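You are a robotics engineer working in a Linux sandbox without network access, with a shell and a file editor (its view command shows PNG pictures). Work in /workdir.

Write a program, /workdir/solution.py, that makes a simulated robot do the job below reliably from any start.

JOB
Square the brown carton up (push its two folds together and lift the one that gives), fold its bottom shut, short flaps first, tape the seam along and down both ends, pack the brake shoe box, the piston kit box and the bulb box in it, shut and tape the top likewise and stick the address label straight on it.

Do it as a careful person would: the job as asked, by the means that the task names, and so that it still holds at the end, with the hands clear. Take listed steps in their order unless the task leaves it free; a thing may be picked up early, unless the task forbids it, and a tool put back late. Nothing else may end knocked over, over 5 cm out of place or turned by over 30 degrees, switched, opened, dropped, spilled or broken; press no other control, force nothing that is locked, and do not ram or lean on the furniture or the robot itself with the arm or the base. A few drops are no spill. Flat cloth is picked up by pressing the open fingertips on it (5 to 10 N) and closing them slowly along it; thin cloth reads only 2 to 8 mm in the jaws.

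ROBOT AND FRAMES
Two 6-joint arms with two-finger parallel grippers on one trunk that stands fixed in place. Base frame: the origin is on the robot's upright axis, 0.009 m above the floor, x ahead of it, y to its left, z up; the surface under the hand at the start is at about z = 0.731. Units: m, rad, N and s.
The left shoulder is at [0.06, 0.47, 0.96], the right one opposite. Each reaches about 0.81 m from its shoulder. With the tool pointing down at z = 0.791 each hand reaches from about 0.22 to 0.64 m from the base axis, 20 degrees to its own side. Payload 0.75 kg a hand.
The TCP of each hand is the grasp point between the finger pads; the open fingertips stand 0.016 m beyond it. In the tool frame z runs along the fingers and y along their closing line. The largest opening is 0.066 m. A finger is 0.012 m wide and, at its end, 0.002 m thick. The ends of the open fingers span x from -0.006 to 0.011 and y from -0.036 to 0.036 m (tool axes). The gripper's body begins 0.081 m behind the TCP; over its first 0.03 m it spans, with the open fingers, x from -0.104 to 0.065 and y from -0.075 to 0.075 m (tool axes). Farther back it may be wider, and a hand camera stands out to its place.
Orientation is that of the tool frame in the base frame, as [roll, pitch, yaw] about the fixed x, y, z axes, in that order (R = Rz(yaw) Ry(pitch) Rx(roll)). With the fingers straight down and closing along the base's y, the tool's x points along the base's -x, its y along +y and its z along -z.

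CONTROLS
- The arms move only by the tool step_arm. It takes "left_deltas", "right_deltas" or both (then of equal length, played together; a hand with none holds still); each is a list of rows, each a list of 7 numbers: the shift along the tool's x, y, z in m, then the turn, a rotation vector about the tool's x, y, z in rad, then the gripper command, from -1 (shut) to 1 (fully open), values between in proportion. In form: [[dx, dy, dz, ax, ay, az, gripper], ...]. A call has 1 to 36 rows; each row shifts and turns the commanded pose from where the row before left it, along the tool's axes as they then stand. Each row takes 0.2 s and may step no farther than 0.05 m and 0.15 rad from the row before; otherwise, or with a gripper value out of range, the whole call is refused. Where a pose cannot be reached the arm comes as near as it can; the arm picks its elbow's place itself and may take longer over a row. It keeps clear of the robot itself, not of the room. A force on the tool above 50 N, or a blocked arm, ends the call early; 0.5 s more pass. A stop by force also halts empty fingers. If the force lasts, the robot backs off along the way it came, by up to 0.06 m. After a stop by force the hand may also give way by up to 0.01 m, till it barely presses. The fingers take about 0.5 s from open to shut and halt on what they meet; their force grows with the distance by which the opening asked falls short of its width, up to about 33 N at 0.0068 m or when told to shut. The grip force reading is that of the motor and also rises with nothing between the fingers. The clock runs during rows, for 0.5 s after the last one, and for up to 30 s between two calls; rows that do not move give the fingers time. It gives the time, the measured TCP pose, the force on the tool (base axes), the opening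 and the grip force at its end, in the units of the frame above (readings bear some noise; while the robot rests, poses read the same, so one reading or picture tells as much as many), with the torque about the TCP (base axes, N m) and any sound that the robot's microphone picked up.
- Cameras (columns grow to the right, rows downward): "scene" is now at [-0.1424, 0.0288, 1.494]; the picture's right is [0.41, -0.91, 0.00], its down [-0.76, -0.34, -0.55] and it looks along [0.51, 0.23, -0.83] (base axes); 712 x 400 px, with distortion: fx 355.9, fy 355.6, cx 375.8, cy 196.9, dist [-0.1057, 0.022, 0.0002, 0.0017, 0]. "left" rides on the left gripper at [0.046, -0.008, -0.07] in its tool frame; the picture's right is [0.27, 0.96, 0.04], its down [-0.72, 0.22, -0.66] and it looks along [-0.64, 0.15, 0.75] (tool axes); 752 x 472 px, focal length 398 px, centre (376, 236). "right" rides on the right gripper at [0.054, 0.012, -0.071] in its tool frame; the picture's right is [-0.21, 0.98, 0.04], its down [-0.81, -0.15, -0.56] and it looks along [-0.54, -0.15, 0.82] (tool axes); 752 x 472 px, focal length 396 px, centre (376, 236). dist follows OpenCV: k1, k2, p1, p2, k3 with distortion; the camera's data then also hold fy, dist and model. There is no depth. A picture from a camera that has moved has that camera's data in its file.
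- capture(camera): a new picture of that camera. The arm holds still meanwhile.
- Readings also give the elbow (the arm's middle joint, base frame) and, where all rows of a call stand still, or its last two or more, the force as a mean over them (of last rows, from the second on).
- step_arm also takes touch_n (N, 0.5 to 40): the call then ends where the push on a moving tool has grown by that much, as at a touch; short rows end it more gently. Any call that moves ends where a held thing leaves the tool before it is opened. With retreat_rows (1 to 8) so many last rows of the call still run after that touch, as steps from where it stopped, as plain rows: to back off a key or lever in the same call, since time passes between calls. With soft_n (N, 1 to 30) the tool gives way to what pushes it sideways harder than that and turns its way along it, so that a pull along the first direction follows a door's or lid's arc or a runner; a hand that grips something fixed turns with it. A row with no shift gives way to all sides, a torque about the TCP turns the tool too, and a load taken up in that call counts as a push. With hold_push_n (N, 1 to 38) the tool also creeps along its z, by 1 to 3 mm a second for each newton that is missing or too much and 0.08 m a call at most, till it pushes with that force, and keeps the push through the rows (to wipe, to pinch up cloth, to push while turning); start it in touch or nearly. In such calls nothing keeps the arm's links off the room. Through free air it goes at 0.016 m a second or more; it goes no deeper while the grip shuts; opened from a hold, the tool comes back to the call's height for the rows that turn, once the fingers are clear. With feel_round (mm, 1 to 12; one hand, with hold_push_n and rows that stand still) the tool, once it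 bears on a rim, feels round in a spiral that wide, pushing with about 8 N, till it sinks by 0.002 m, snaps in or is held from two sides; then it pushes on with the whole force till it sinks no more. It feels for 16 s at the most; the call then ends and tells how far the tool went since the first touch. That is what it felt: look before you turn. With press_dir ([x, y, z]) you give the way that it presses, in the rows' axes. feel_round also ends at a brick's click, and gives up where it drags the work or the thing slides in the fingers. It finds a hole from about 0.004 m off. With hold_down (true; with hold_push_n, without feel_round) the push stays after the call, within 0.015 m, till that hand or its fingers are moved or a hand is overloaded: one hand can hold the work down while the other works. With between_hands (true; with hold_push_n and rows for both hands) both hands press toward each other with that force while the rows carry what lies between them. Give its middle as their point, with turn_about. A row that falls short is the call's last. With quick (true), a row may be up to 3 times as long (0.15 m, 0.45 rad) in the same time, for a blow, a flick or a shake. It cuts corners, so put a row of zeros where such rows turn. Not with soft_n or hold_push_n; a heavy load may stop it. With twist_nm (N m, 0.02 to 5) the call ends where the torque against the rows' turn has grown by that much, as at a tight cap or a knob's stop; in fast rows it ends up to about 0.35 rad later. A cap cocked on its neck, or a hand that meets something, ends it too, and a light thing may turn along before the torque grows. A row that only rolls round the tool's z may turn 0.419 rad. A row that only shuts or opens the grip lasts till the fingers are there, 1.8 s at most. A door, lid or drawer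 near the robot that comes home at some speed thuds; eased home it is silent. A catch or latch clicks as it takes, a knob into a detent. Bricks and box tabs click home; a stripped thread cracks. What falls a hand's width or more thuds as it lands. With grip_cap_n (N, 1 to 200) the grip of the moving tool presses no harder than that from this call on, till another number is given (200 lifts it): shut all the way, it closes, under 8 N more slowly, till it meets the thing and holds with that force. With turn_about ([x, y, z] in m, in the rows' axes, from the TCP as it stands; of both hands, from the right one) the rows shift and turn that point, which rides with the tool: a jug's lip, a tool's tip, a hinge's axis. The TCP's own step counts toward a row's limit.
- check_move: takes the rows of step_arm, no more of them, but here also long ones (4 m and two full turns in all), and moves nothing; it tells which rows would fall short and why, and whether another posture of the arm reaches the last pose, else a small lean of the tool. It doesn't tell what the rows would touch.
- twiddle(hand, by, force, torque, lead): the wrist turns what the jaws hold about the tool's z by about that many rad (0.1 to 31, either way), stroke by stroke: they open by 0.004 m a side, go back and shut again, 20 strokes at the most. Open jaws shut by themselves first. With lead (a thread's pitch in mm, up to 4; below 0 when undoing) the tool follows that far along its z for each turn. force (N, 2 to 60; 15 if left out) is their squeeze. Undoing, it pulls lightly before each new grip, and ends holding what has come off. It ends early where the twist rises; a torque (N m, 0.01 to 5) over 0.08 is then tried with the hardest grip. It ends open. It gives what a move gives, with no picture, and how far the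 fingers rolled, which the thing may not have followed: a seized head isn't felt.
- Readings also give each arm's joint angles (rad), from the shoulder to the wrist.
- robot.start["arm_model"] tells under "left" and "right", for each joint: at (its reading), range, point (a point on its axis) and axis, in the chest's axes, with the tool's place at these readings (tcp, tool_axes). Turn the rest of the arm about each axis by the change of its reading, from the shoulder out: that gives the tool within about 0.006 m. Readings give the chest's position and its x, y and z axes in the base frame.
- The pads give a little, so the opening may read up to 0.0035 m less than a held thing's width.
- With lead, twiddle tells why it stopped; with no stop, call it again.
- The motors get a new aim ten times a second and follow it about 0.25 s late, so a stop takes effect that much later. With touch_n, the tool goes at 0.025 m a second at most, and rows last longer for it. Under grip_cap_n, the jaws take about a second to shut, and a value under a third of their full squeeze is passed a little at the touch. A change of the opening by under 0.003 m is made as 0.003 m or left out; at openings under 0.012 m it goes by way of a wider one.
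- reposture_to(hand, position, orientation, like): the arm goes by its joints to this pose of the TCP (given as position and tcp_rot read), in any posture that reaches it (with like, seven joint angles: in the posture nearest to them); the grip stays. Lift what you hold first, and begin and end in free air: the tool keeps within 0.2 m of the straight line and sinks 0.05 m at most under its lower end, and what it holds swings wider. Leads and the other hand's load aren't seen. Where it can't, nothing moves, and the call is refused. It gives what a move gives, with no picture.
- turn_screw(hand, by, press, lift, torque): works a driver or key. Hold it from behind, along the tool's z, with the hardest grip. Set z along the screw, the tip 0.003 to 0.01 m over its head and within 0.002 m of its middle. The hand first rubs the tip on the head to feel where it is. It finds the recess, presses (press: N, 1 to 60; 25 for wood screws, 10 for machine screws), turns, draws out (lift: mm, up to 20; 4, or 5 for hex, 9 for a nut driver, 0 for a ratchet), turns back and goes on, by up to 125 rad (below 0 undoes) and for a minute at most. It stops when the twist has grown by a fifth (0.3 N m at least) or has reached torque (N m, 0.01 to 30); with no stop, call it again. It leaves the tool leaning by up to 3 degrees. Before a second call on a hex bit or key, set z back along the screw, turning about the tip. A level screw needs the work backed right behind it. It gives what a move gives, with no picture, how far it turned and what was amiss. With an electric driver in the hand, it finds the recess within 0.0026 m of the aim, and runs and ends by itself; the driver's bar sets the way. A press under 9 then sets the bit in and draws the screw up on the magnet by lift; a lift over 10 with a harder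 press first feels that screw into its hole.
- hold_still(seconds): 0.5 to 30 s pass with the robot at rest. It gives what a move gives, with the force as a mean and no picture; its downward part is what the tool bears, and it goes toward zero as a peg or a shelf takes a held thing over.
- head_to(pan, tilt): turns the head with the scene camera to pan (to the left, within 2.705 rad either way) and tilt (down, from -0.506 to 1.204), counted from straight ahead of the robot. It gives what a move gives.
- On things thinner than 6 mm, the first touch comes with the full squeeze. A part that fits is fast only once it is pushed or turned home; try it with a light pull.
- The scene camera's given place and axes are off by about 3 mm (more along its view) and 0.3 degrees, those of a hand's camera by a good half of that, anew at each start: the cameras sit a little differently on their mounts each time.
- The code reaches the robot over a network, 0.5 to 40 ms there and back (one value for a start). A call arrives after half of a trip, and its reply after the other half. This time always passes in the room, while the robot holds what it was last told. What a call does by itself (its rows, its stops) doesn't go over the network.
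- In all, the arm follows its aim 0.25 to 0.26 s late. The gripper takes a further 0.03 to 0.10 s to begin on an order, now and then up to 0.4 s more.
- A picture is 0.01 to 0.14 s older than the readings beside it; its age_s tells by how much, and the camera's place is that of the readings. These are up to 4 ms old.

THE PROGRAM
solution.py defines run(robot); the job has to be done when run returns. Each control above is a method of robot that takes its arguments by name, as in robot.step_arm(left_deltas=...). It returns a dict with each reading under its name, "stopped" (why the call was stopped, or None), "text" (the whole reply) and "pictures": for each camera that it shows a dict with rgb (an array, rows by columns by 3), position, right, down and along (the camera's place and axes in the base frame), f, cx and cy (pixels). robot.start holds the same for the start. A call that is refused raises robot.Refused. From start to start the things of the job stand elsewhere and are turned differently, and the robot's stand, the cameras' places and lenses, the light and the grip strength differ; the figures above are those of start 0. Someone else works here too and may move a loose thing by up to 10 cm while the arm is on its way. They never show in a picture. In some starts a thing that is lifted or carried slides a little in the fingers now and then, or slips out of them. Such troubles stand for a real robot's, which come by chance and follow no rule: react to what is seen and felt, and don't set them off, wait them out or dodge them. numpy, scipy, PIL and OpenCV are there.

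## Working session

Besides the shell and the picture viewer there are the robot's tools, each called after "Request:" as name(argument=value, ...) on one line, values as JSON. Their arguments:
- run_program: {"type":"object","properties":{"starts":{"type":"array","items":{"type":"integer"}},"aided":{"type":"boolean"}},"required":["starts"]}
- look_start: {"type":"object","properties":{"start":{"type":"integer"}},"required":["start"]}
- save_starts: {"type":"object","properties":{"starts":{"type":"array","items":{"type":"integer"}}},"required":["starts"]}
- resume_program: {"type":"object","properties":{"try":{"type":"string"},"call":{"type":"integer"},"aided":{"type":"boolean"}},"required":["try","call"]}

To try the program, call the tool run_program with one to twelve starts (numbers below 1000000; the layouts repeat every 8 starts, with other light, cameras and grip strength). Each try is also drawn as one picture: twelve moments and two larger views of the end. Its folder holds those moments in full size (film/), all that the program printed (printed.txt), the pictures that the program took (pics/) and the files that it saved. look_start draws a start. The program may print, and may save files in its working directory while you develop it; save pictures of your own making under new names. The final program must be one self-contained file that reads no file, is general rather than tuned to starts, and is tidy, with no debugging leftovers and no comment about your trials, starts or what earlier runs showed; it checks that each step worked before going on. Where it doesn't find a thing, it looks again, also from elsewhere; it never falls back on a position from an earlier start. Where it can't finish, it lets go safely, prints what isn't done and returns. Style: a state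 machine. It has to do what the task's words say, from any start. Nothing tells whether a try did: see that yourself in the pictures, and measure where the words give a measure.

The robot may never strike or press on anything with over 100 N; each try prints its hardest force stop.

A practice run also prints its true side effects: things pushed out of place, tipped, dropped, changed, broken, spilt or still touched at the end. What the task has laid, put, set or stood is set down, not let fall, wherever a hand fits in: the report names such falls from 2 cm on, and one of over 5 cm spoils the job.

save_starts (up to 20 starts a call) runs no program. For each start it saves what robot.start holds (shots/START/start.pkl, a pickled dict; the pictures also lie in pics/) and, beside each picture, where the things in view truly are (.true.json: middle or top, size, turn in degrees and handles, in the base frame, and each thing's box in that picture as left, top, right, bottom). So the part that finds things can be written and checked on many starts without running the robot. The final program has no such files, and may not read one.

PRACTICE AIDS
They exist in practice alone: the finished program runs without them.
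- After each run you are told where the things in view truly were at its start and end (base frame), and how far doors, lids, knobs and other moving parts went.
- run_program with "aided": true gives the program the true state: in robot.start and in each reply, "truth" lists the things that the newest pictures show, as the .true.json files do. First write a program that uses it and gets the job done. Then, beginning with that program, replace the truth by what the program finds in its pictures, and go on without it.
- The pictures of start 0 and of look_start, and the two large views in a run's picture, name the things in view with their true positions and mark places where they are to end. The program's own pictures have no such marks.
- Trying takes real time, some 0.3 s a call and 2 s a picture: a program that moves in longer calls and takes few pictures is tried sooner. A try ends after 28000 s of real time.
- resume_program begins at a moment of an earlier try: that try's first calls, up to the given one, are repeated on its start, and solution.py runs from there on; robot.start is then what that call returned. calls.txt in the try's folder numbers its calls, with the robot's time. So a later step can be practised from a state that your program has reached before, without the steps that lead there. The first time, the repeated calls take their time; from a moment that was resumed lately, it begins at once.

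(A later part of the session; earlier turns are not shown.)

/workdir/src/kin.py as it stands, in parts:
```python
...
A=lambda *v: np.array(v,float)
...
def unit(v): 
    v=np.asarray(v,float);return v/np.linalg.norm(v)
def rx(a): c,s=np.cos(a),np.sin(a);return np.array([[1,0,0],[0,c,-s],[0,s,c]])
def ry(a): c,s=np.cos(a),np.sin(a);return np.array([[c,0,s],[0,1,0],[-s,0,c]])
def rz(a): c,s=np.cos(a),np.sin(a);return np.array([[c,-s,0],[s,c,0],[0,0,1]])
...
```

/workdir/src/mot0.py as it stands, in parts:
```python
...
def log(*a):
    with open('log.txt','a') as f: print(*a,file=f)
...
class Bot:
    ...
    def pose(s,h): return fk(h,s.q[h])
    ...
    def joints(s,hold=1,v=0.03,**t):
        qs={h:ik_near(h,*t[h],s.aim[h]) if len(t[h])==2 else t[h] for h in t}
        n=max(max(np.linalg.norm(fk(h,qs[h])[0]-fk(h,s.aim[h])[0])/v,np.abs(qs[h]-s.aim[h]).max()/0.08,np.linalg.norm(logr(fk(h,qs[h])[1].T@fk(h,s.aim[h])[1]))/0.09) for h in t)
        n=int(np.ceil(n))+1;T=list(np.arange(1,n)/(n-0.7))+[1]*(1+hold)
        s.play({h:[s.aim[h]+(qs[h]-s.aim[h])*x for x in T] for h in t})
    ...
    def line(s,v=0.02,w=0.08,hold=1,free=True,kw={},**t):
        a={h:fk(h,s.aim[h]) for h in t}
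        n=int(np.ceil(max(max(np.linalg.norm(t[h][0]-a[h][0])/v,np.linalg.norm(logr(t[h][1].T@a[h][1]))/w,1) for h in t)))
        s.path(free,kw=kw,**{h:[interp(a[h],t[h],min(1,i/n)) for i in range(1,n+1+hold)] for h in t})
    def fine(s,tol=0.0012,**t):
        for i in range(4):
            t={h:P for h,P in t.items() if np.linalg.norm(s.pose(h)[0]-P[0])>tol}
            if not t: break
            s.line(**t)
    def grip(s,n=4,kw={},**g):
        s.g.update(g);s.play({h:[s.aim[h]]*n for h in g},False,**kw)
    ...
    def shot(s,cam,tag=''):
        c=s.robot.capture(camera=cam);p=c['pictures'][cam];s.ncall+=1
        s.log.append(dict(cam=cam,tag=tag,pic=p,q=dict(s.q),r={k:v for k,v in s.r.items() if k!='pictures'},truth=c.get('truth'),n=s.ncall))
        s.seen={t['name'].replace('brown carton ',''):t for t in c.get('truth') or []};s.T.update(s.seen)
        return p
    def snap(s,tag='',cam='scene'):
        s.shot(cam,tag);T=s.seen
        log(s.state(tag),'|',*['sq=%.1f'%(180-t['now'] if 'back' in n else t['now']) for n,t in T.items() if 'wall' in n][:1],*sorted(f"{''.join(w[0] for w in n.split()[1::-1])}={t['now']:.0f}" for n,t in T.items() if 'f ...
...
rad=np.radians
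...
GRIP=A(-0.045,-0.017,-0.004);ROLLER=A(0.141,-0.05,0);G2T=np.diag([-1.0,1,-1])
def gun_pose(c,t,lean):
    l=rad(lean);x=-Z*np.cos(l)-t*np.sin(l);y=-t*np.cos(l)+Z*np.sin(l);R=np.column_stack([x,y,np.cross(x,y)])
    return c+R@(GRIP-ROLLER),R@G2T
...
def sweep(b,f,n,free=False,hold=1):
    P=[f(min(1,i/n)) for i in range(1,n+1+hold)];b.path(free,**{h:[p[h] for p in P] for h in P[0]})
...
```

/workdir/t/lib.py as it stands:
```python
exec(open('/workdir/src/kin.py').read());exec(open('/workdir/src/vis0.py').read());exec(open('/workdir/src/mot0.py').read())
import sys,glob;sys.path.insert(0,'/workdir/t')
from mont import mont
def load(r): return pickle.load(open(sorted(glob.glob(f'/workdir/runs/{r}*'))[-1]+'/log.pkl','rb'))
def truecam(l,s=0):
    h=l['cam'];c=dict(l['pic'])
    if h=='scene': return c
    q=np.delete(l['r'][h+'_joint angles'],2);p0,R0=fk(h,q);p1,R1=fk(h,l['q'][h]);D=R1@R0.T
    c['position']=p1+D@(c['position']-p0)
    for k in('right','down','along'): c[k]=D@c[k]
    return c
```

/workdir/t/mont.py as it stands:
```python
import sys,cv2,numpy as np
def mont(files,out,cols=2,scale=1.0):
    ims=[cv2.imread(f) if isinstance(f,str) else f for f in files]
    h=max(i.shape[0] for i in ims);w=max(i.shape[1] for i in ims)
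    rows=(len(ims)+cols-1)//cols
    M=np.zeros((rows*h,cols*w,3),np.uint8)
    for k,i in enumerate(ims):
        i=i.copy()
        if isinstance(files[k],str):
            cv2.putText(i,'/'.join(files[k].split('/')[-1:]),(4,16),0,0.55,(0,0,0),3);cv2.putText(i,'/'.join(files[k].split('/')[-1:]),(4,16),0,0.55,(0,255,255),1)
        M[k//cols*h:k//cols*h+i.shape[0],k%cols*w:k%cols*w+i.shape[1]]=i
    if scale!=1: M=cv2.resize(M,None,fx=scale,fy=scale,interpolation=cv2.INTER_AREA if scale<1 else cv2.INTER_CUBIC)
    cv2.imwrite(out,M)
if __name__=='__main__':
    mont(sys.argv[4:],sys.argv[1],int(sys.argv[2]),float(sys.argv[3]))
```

View /workdir/t/a.png

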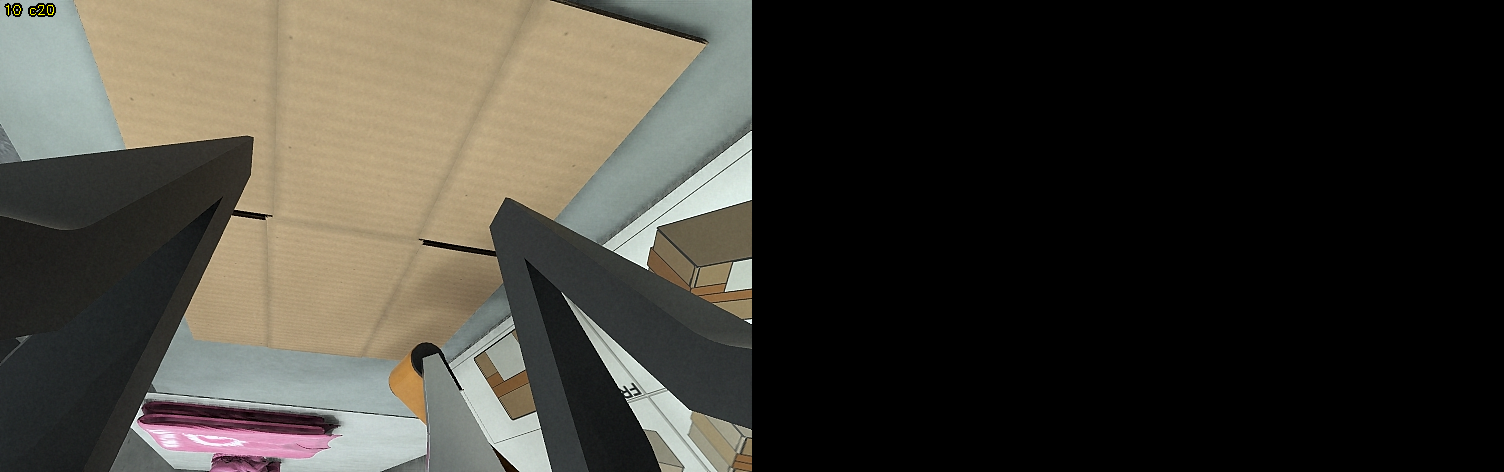

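```bash
cd /workdir && python3 - <<'E'
exec(open('/workdir/t/lib.py').read())
ims=[]
for r in ('003_start0','003_start3','004_start3','005','006','007'):
  try: L=load(r)
  except Exception as e: continue
  print(r,[(i,l['cam'][0],l.get('tag')) for i,l in enumerate(L) if l['cam']!='scene' and any('gun' in t['name'] for t in l['truth'] or [])][:30])
L=load('020')
ims=[L[i]['pic']['rgb'][...,::-1].copy() for i in (1,7)]
s=L[8]['pic']['rgb'][...,::-1];ims.append(cv2.resize(s[40:197,300:551],(752,472),interpolation=cv2.INTER_CUBIC))
ims.append(load('022')[5]['pic']['rgb'][::-1,::-1,::-1].copy())
mont(ims,'/workdir/t/a.png',2)
print([t for t in L[0]['truth'] if 'gun' in t['name']])
E
```

```text
Traceback (most recent call last):
  File "<stdin>", line 6, in <module>
KeyError: 'cam'
```

View /workdir/t/a.png

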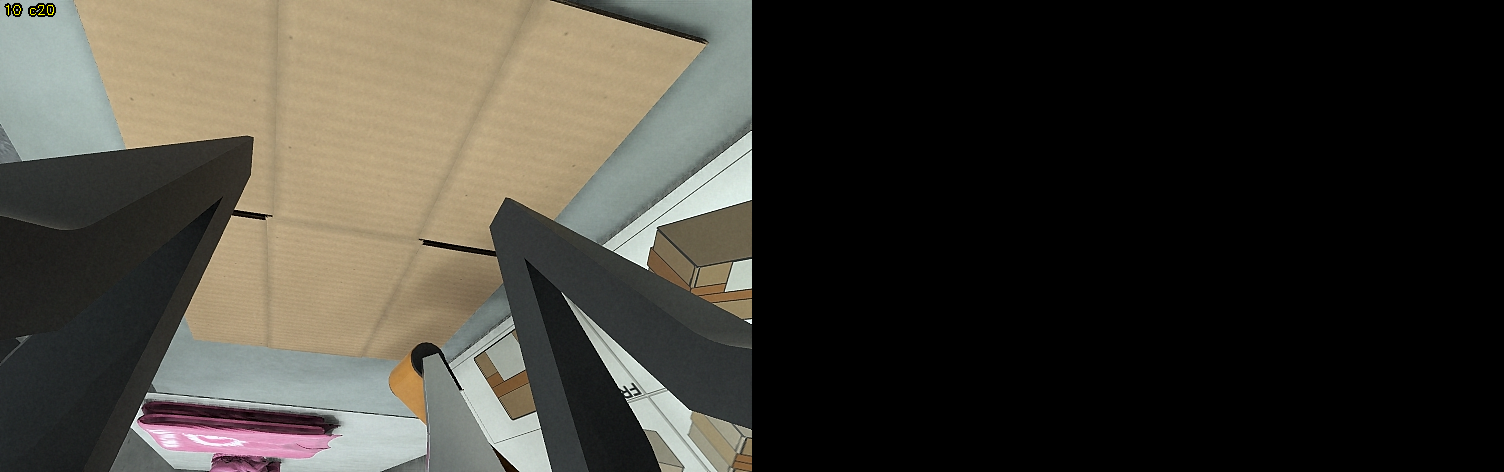

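```bash
cd /workdir && grep -l -i "gun\|0.512" exp/e*.py; python3 - <<'E'
exec(open('/workdir/t/lib.py').read())
for r in ('017','018','019'):
  try: L=load(r);print(r,[(i,l['cam'][0],l.get('tag')) for i,l in enumerate(L) if l['cam']!='scene'][:30])
  except Exception as e: print(r,e)
E
python3 t/v.py -r 019 -cam right -n 3 -s 0.66 -i=0:6
```

```text
017 []
018 []
019 []Traceback (most recent call last):
  File "/workdir/t/v.py", line 23, in <module>
    mont(ims,'/workdir/t/a.png',a.n)
    ~~~~^^^^^^^^^^^^^^^^^^^^^^^^^^^^
  File "/workdir/t/mont.py", line 4, in mont
    h=max(i.shape[0] for i in ims);w=max(i.shape[1] for i in ims)
ValueError: max() iterable argument is empty
```

View /workdir/t/a.png

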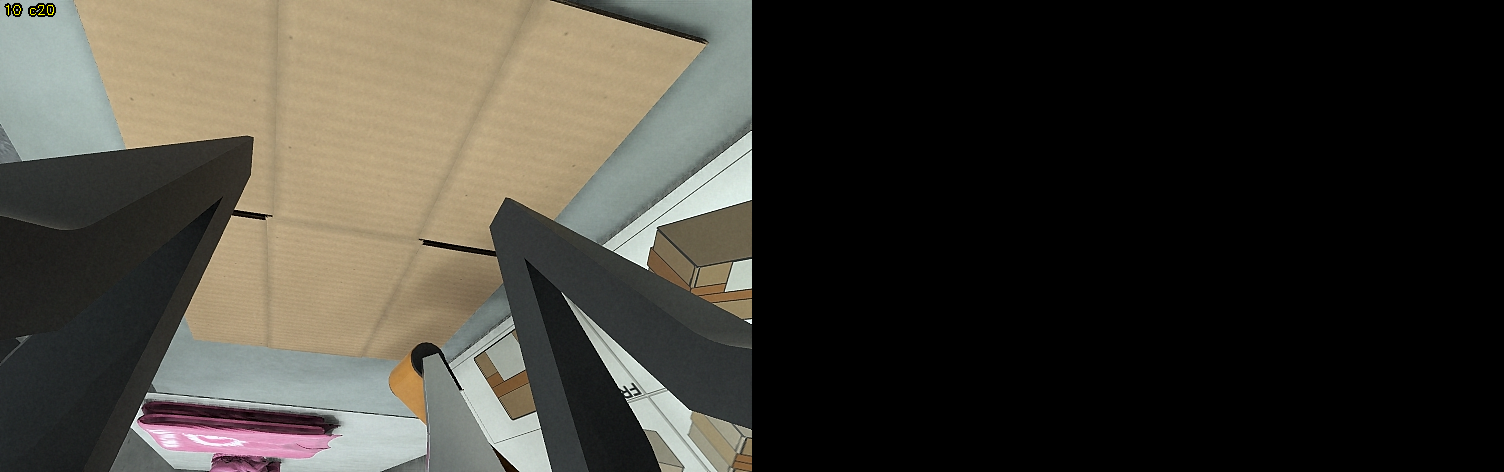

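```bash
cd /workdir && cat >> src/mot0.py <<'E'
CAMP={'left':A(0.046,-0.008,-0.07),'right':A(0.054,0.012,-0.071)}
CAMR={'left':np.array([[0.27,0.96,0.04],[-0.72,0.22,-0.66],[-0.64,0.15,0.75]]).T,'right':np.array([[-0.21,0.98,0.04],[-0.81,-0.15,-0.56],[-0.54,-0.15,0.82]]).T}
def view(h,target,R,d): return target-R@(CAMP[h]+unit(CAMR[h][:,2])*d),R
E
cat > exp/g3.py <<'E'
START=3
WATCH=['brown carton','red tape gun']
def main(b):
    b.g['left']=1;b.g['right']=1
    u=rz(rad(-79))[:,0];p,R=b.pose('left')
    for dz,g in ((0.025,0.85),(0.035,0.75),(0.045,0.75)):
        b.g['left']=g;b.line(left=(p-Z*dz,R),v=0.005,free=False);b.snap(str(dz))
    G=rz(rad(-6));o=A(0.512,-0.348,0.762);g=o+G@GRIP;R=G@G2T
    p,Q=b.pose('right');b.line(right=(p+A(0,-0.08,0.06),Q))
    for Q in (ry(rad(25))@R,rx(rad(40))@ry(rad(20))@R,rx(rad(-20))@ry(rad(15))@R):
        b.joints(right=view('right',o+G@A(0.09,-0.02,0),Q,0.2));b.shot('right')
    b.g['right']=0.4
    b.joints(right=(g+Z*0.1,R))
    b.line(right=(g,R),v=0.015);b.fine(right=(g,R));b.grip(6,right=-1,kw=dict(grip_cap_n=200));b.snap('grip')
    b.line(right=(g+Z*0.04,R),v=0.005);b.line(right=(g+Z*0.25,R),v=0.015);b.snap('lift')
E
./mk exp/g3.py; python3 t/dry.py 041 -1
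```

```text
main(b)
         ~~~~^^^
  File "/workdir/solution.py", line 228, in main
    b.joints(right=view('right',o+G@A(0.09,-0.02,0),Q,0.2));b.shot('right')
    ~~~~~~~~^^^^^^^^^^^^^^^^^^^^^^^^^^^^^^^^^^^^^^^^^^^^^^^
  File "/workdir/solution.py", line 157, in joints
    qs={h:ik_near(h,*t[h],s.aim[h]) if len(t[h])==2 else t[h] for h in t}
          ~~~~~~~^^^^^^^^^^^^^^^^^^
  File "/workdir/solution.py", line 115, in ik_near
    if q is None: raise ValueError(f'out of reach {h} {p}')
                  ^^^^^^^^^^^^^^^^^^^^^^^^^^^^^^^^^^^^^^^^^
ValueError: out of reach right [ 0.5916 -0.3535  0.8695]

dry done 7
```

```bash
cd /workdir && sed -i 's/for Q in (ry(rad(25))@R,.*/for Q in (ry(rad(10))@R,rx(rad(45))@R,rx(rad(-25))@R):/' exp/g3.py; ./mk exp/g3.py; python3 t/dry.py 041 -1
```

```text
dry done 24
```

Request:
resume_program(try="041_start3", call=96, aided=true)

```text
start 3: the program ran to its end; ended at 171 s after 21 calls; force stops 0; side effects: pa carton back bottom is still touched; pa carton front bottom is still touched; pa gun is still touched; picture: runs/042_start3/film.png
truly, at the start (base frame, m): brown carton middle [0.428, 0.043, 0.735], turned -87.0 degrees; brake shoe box middle [0.302, 0.265, 0.755], turned -77.0 degrees; brown carton inside top [0.383, 0.041, 0.811], turned -87.0 degrees; piston kit box middle [0.388, 0.317, 0.757], turned -77.0 degrees; bulb box middle [0.465, 0.276, 0.753], turned -92.0 degrees; address label middle [0.573, 0.283, 0.808], turned -82.0 degrees; label feeder middle [0.598, 0.287, 0.77], turned -82.0 degrees; brown carton left bottom flap middle [0.341, 0.074, 0.741], turned to 0.0 degrees (shut 90.0, open 0.0); brown carton front bottom flap middle [0.339, 0.038, 0.735], turned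 to 0.0 degrees (shut 90.0, open 0.0); brown carton back bottom flap middle [0.348, -0.111, 0.744], turned to 0.0 degrees (shut 90.0, open 0.0); brown carton left wall middle [0.426, 0.078, 0.741], turned to 2.0 degrees (shut 90.0, open 0.0); brown carton back wall middle [0.436, -0.106, 0.744], turned to 178.0 degrees (shut 90.0, open 0.0); brown carton left top flap middle [0.511, 0.083, 0.741], turned to 0.0 degrees (shut 90.0, open 0.0); brown carton front top flap middle [0.517, 0.048, 0.735], turned to 0.0 degrees (shut 90.0, open 0.0); brown carton back top flap middle [0.525, -0.101, 0.744], turned to 0.0 degrees (shut 90.0, open 0.0)
truly, at the end (base frame, m): brown carton middle [0.302, -0.099, 0.859], turned -79.0 degrees; brake shoe box middle [0.302, 0.265, 0.755], turned -77.0 degrees; brown carton inside top [0.378, -0.085, 0.904], turned -79.0 degrees; piston kit box middle [0.388, 0.317, 0.757], turned -77.0 degrees; bulb box middle [0.465, 0.276, 0.753], turned -92.0 degrees; address label middle [0.573, 0.283, 0.808], turned -82.0 degrees; brown carton left bottom flap middle [0.363, -0.016, 0.906], turned to 90.0 degrees (shut 90.0, open 0.0); brown carton front bottom flap middle [0.34, -0.092, 0.91], turned to 90.3 degrees (shut 90.0, open 0.0); brown carton back bottom flap middle [0.417, -0.084, 0.91], turned to 90.3 degrees (shut 90.0, open 0.0); red tape gun middle [0.507, -0.353, 1.013], turned -6.0 degrees; brown carton left wall middle [0.358, 0.022, 0.859], turned to 87.4 degrees (shut 90.0, open 0.0); brown carton back wall middle [0.454, -0.077, 0.859], turned to 92.6 degrees (shut 90.0, open 0.0); brown carton right bottom flap middle [0.394, -0.16, 0.906], turned to 90.0 degrees (shut 90.0, open 0.0); brown carton left top flap middle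 [0.358, 0.022, 0.774], turned to 0.0 degrees (shut 90.0, open 0.0); brown carton right wall middle [0.399, -0.198, 0.859], turned to 87.4 degrees (shut 90.0, open 0.0); brown carton front top flap middle [0.303, -0.099, 0.77], turned to 0.6 degrees (shut 90.0, open 0.0)
truly, parts that move: brown carton left bottom flap turns from 90 (shut) to 0 (open) degrees: 0 at the start, 0 to 96.9 on the way, 90 at the end; brown carton front bottom flap turns from 90 (shut) to 0 (open) degrees: 0 at the start, 0 to 90.3 on the way, 90.3 at the end; brown carton back bottom flap turns from 90 (shut) to 0 (open) degrees: 0 at the start, 0 to 90.3 on the way, 90.3 at the end; brown carton left wall turns from 90 (shut) to 0 (open) degrees: 2 at the start, 2 to 91.9 on the way, 87.4 at the end; brown carton back wall turns from 90 (shut) to 0 (open) degrees: 178 at the start, 88.1 to 178 on the way, 92.6 at the end; brown carton left top flap turns from 90 (shut) to 0 (open) degrees: 0 at the start, 0 to 0 on the way, 0 at the end; brown carton front top flap turns from 90 (shut) to 0 (open) degrees: 0 at the start, 0 to 7.3 on the way, 0.6 at the end; brown carton back top flap turns from 90 (shut) to 0 (open) degrees: 0 at the start, 0 to 2.5 on the way, 2.5 at the end
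```

```bash
cd /workdir && python3 t/v.py -l -n 2 -s 1 -i=3,4,5,7
```

```text
2 0.025 l(362,-39,929) e(0,-2,12) F(2,-1,25) w61 | sq=87.4 bb=90 bf=90 bl=90 br=90 bro[0.302,-0.099,0.859]-79.0/90
4 0.035 l(364,-41,929) e(2,-5,22) F(1,-1,28) w58 | sq=87.4 bb=90 bf=90 bl=90 br=90 bro[0.302,-0.099,0.859]-79.0/90
6 0.045 l(365,-42,929) e(3,-6,32) F(1,0,32) w58 | sq=87.4 bb=90 bf=90 bl=90 br=90 bro[0.302,-0.099,0.859]-79.0/90
18 grip r(466,-360,757) e(1,1,0) F(-9,-4,2) w22 | sq=87.4 bb=90 bf=90 bl=90 br=90 bro[0.302,-0.099,0.859]-79.0/90 red[0.512,-0.349,0.762]-5.0/0
21 lift r(462,-362,1006) e(-3,-2,-2) F(1,0,-10) w22 | sq=87.4 bb=90 bf=90 bl=90 br=90 bro[0.302,-0.099,0.859]-79.0/90 red[0.507,-0.353,1.013]-6.0/0
```

View /workdir/t/a.png

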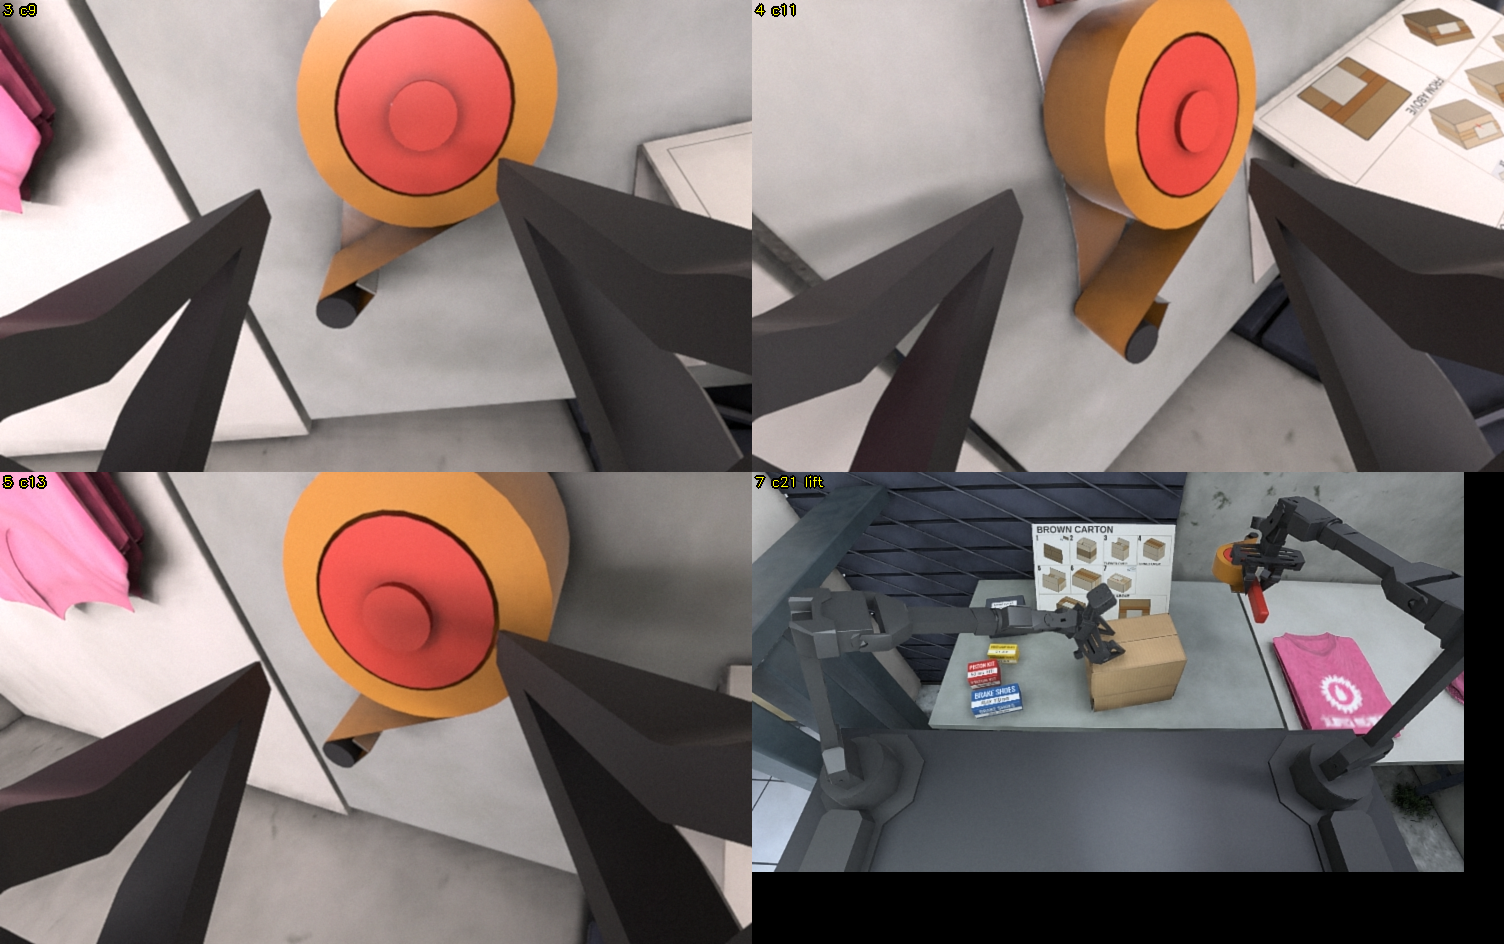

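```bash
cd /workdir && cat > exp/g4.py <<'E'
START=3
WATCH=['brown carton']
def main(b):
    b.g['left']=0.75;b.g['right']=-1
    u=rz(rad(-79))[:,0];w=np.cross(Z,u);c=A(0.3785,-0.088,0.9115)
    def G(a,z,lean): return dict(right=gun_pose(c+u*a+Z*z,-u,lean))
    def S(tag):
        b.snap(tag);p,R=b.pose('right');d=p+R@G2T@(ROLLER-GRIP)-c;g=b.T.get('red tape gun')
        log('     roller',(A(d@u,d@w,d[2])*1000).round(),'gun in hand',((G2T@R.T@(g['centre']-p)+GRIP)*1000).round(),'tq',b.r['right_wrist_torque'],[b.seen[n] for n in b.seen if 'tape' in n and 'gun' not in n])
    b.joints(**G(0.19,0.03,-35));S('pre')
    b.line(**G(0.14,-0.055,-35));b.fine(**G(0.14,-0.055,-35));S('near')
    b.line(**G(0.118,-0.055,-35),v=0.004,free=False,hold=4);S('press')
    b.line(**G(0.118,-0.01,-35),v=0.005,free=False);S('up')
    sweep(b,lambda s:G(0.112+0.006*np.cos(s*1.57),-0.006+0.008*np.sin(s*1.57),-35+10*s),8);S('corner')
    b.line(**G(0.08,0.002,-20),v=0.005,free=False);S('top')
    b.line(**G(0.03,0.002,-20),v=0.005,free=False);S('top');b.shot('left')
E
./mk exp/g4.py; python3 t/dry.py 042 -1
```

```text
call 2 right limit/jump 2 [ 0.1246 -0.3453  2.5694  3.0563  0.7345  0.6201]
call 2 right limit/jump 3 [ 0.1237 -0.3494  2.5778  3.0797  0.7286  0.6224]
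call 2 right limit/jump 4 [ 0.1237 -0.3494  2.5778  3.0797  0.7286  0.6224]
call 4 right limit/jump 0 [ 0.1723 -0.2732  2.6022 -3.1339  0.8049  0.5608]
call 4 right limit/jump 1 [ 0.216  -0.2206  2.6229 -3.0804  0.8781  0.5188]
dry done 20
```

Request:
resume_program(try="042_start3", call=117, aided=true)

```text
start 3: the program ran to its end; ended at 191 s after 20 calls; force stops 0; side effects: pa carton back bottom is still touched; pa carton front bottom is still touched; pa gun is still touched; picture: runs/043_start3/film.png
truly, at the start (base frame, m): brown carton middle [0.428, 0.043, 0.735], turned -87.0 degrees; brake shoe box middle [0.302, 0.265, 0.755], turned -77.0 degrees; brown carton inside top [0.383, 0.041, 0.811], turned -87.0 degrees; piston kit box middle [0.388, 0.317, 0.757], turned -77.0 degrees; bulb box middle [0.465, 0.276, 0.753], turned -92.0 degrees; address label middle [0.573, 0.283, 0.808], turned -82.0 degrees; label feeder middle [0.598, 0.287, 0.77], turned -82.0 degrees; brown carton left bottom flap middle [0.341, 0.074, 0.741], turned to 0.0 degrees (shut 90.0, open 0.0); brown carton front bottom flap middle [0.339, 0.038, 0.735], turned to 0.0 degrees (shut 90.0, open 0.0); brown carton back bottom flap middle [0.348, -0.111, 0.744], turned to 0.0 degrees (shut 90.0, open 0.0); brown carton left wall middle [0.426, 0.078, 0.741], turned to 2.0 degrees (shut 90.0, open 0.0); brown carton back wall middle [0.436, -0.106, 0.744], turned to 178.0 degrees (shut 90.0, open 0.0); brown carton left top flap middle [0.511, 0.083, 0.741], turned to 0.0 degrees (shut 90.0, open 0.0); brown carton front top flap middle [0.517, 0.048, 0.735], turned to 0.0 degrees (shut 90.0, open 0.0); brown carton back top flap middle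 [0.525, -0.101, 0.744], turned to 0.0 degrees (shut 90.0, open 0.0)
truly, at the end (base frame, m): brown carton middle [0.302, -0.099, 0.859], turned -79.0 degrees; brake shoe box middle [0.302, 0.265, 0.755], turned -77.0 degrees; brown carton inside top [0.378, -0.085, 0.904], turned -79.0 degrees; piston kit box middle [0.388, 0.317, 0.757], turned -77.0 degrees; bulb box middle [0.465, 0.276, 0.753], turned -92.0 degrees; address label middle [0.573, 0.283, 0.808], turned -82.0 degrees; brown carton left bottom flap middle [0.363, -0.016, 0.906], turned to 90.0 degrees (shut 90.0, open 0.0); brown carton front bottom flap middle [0.34, -0.092, 0.91], turned to 90.3 degrees (shut 90.0, open 0.0); brown carton back bottom flap middle [0.417, -0.084, 0.91], turned to 90.3 degrees (shut 90.0, open 0.0); red tape gun middle [0.421, -0.379, 1.059], turned 100.0 degrees; brown carton left wall middle [0.358, 0.022, 0.859], turned to 87.4 degrees (shut 90.0, open 0.0); brown carton right bottom flap middle [0.394, -0.16, 0.906], turned to 90.0 degrees (shut 90.0, open 0.0); brown carton left top flap middle [0.358, 0.022, 0.774], turned to 0.0 degrees (shut 90.0, open 0.0); brown carton front top flap middle [0.303, -0.099, 0.77], turned to 0.6 degrees (shut 90.0, open 0.0); carton leaflet middle [0.701, -0.019, 0.866], turned -90.0 degrees; label feeder middle [0.598, 0.287, 0.77], turned -82.0 degrees
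truly, parts that move: brown carton left bottom flap turns from 90 (shut) to 0 (open) degrees: 0 at the start, 0 to 90 on the way, 90 at the end; brown carton front bottom flap turns from 90 (shut) to 0 (open) degrees: 0 at the start, 0 to 90.3 on the way, 90.3 at the end; brown carton back bottom flap turns from 90 (shut) to 0 (open) degrees: 0 at the start, 0 to 90.3 on the way, 90.3 at the end; brown carton left wall turns from 90 (shut) to 0 (open) degrees: 2 at the start, 2 to 87.4 on the way, 87.4 at the end; brown carton back wall turns from 90 (shut) to 0 (open) degrees: 178 at the start, 92.6 to 178 on the way, 92.6 at the end; brown carton left top flap turns from 90 (shut) to 0 (open) degrees: 0 at the start, 0 to 0 on the way, 0 at the end; brown carton front top flap turns from 90 (shut) to 0 (open) degrees: 0 at the start, 0 to 0.6 on the way, 0.6 at the end; brown carton back top flap turns from 90 (shut) to 0 (open) degrees: 0 at the start, 0 to 0 on the way, 0 at the end
```

```bash
cd /workdir && python3 t/v.py -l -c 290,60,300,220 -n 3 -s 1.6 -i=1,3,4,5,6,7
```

```text
3 pre r(443,-408,1088) e(-2,-3,13) F(10,2,-9) w22 | sq=87.4 bb=90 bf=90 bl=90 br=90 bro[0.302,-0.099,0.859]-79.0/90
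     roller [192.   1.  43.] gun in hand [ 1. -2.  6.] tq [-0.12, -0.26, 0.05] []
   note ['right hand out of reach, approached as far as the arm can: row 1 (row 1: joint 4 at its end (1 is at the shoulder); short by 0.02 m and 0.017 rad)']
   note ['right hand out of reach, approached as far as the arm can: row 1 (row 1: joint 4 at its end (1 is at the shoulder); short by 0.01 m and 0.017 rad)']
   note ['right hand out of reach, approached as far as the arm can: row 1 (row 1: joint 4 at its end (1 is at the shoulder); short by 0.01 m and 0.017 rad)']
   note ['right hand out of reach, approached as far as the arm can: row 1 (row 1: joint 4 at its end (1 is at the shoulder); short by 0.012 m and 0.017 rad)']
   note ['right hand out of reach, approached as far as the arm can: row 1 (row 1: joint 4 at its end (1 is at the shoulder); short by 0.01 m and 0.017 rad)']
9 near r(440,-398,1059) e(6,-42,69) F(0,0,1) w22 | sq=87.4 bb=90 bf=90 bl=90 br=90 bro[0.302,-0.099,0.859]-79.0/90
     roller [183.  -3.  14.] gun in hand [ 2. -2.  6.] tq [-0.09, 0.23, -0.05] []
   note ['right hand out of reach, approached as far as the arm can: row 3 (row 3: joint 4 at its end (1 is at the shoulder); short by 0.006 m and 0.017 rad)']
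11 press r(439,-395,1052) e(9,-61,62) F(-1,0,3) w22 | sq=87.4 bb=90 bf=90 bl=90 br=90 bro[0.302,-0.099,0.859]-79.0/90
     roller [181.  -5.   6.] gun in hand [ 2. -2.  5.] tq [-0.15, 0.22, -0.06] []
13 up r(438,-400,1090) e(7,-66,55) F(2,0,-12) w22 | sq=87.4 bb=90 bf=90 bl=90 br=90 bro[0.302,-0.099,0.859]-79.0/90
     roller [182.  -9.  46.] gun in hand [ 1. -3.  6.] tq [-0.06, -0.27, 0.05] []
   note ['right hand out of reach, approached as far as the arm can: row 4 (row 4: joint 4 at its end (1 is at the shoulder); short by 0.007 m and 0.017 rad)']
15 corner r(435,-393,1107) e(11,-89,39) F(4,-1,-12) w22 | sq=87.4 bb=90 bf=90 bl=90 br=90 bro[0.302,-0.099,0.859]-79.0/90
     roller [184. -10.  55.] gun in hand [ 1. -3.  6.] tq [-0.04, -0.25, 0.01] []
   note ['right hand out of reach, approached as far as the arm can: row 1 (row 1: joint 4 at its end (1 is at the shoulder); short by 0.007 m and 0.017 rad)']
17 top r(435,-392,1105) e(19,-133,28) F(3,-2,-10) w22 | sq=87.4 bb=90 bf=90 bl=90 br=90 bro[0.302,-0.099,0.859]-79.0/90
     roller [184. -11.  52.] gun in hand [ 1. -3.  6.] tq [-0.06, -0.25, 0.03] []
   note ['right hand out of reach, approached as far as the arm can: row 2 (row 2: joint 4 at its end (1 is at the shoulder); short by 0.006 m and 0.0 rad)']
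19 top r(434,-387,1106) e(28,-178,29) F(1,2,-11) w22 | sq=87.4 bb=90 bf=90 bl=90 br=90 bro[0.302,-0.099,0.859]-79.0/90
     roller [181. -13.  52.] gun in hand [ 1. -3.  7.] tq [-0.08, -0.04, -0.06] []
```

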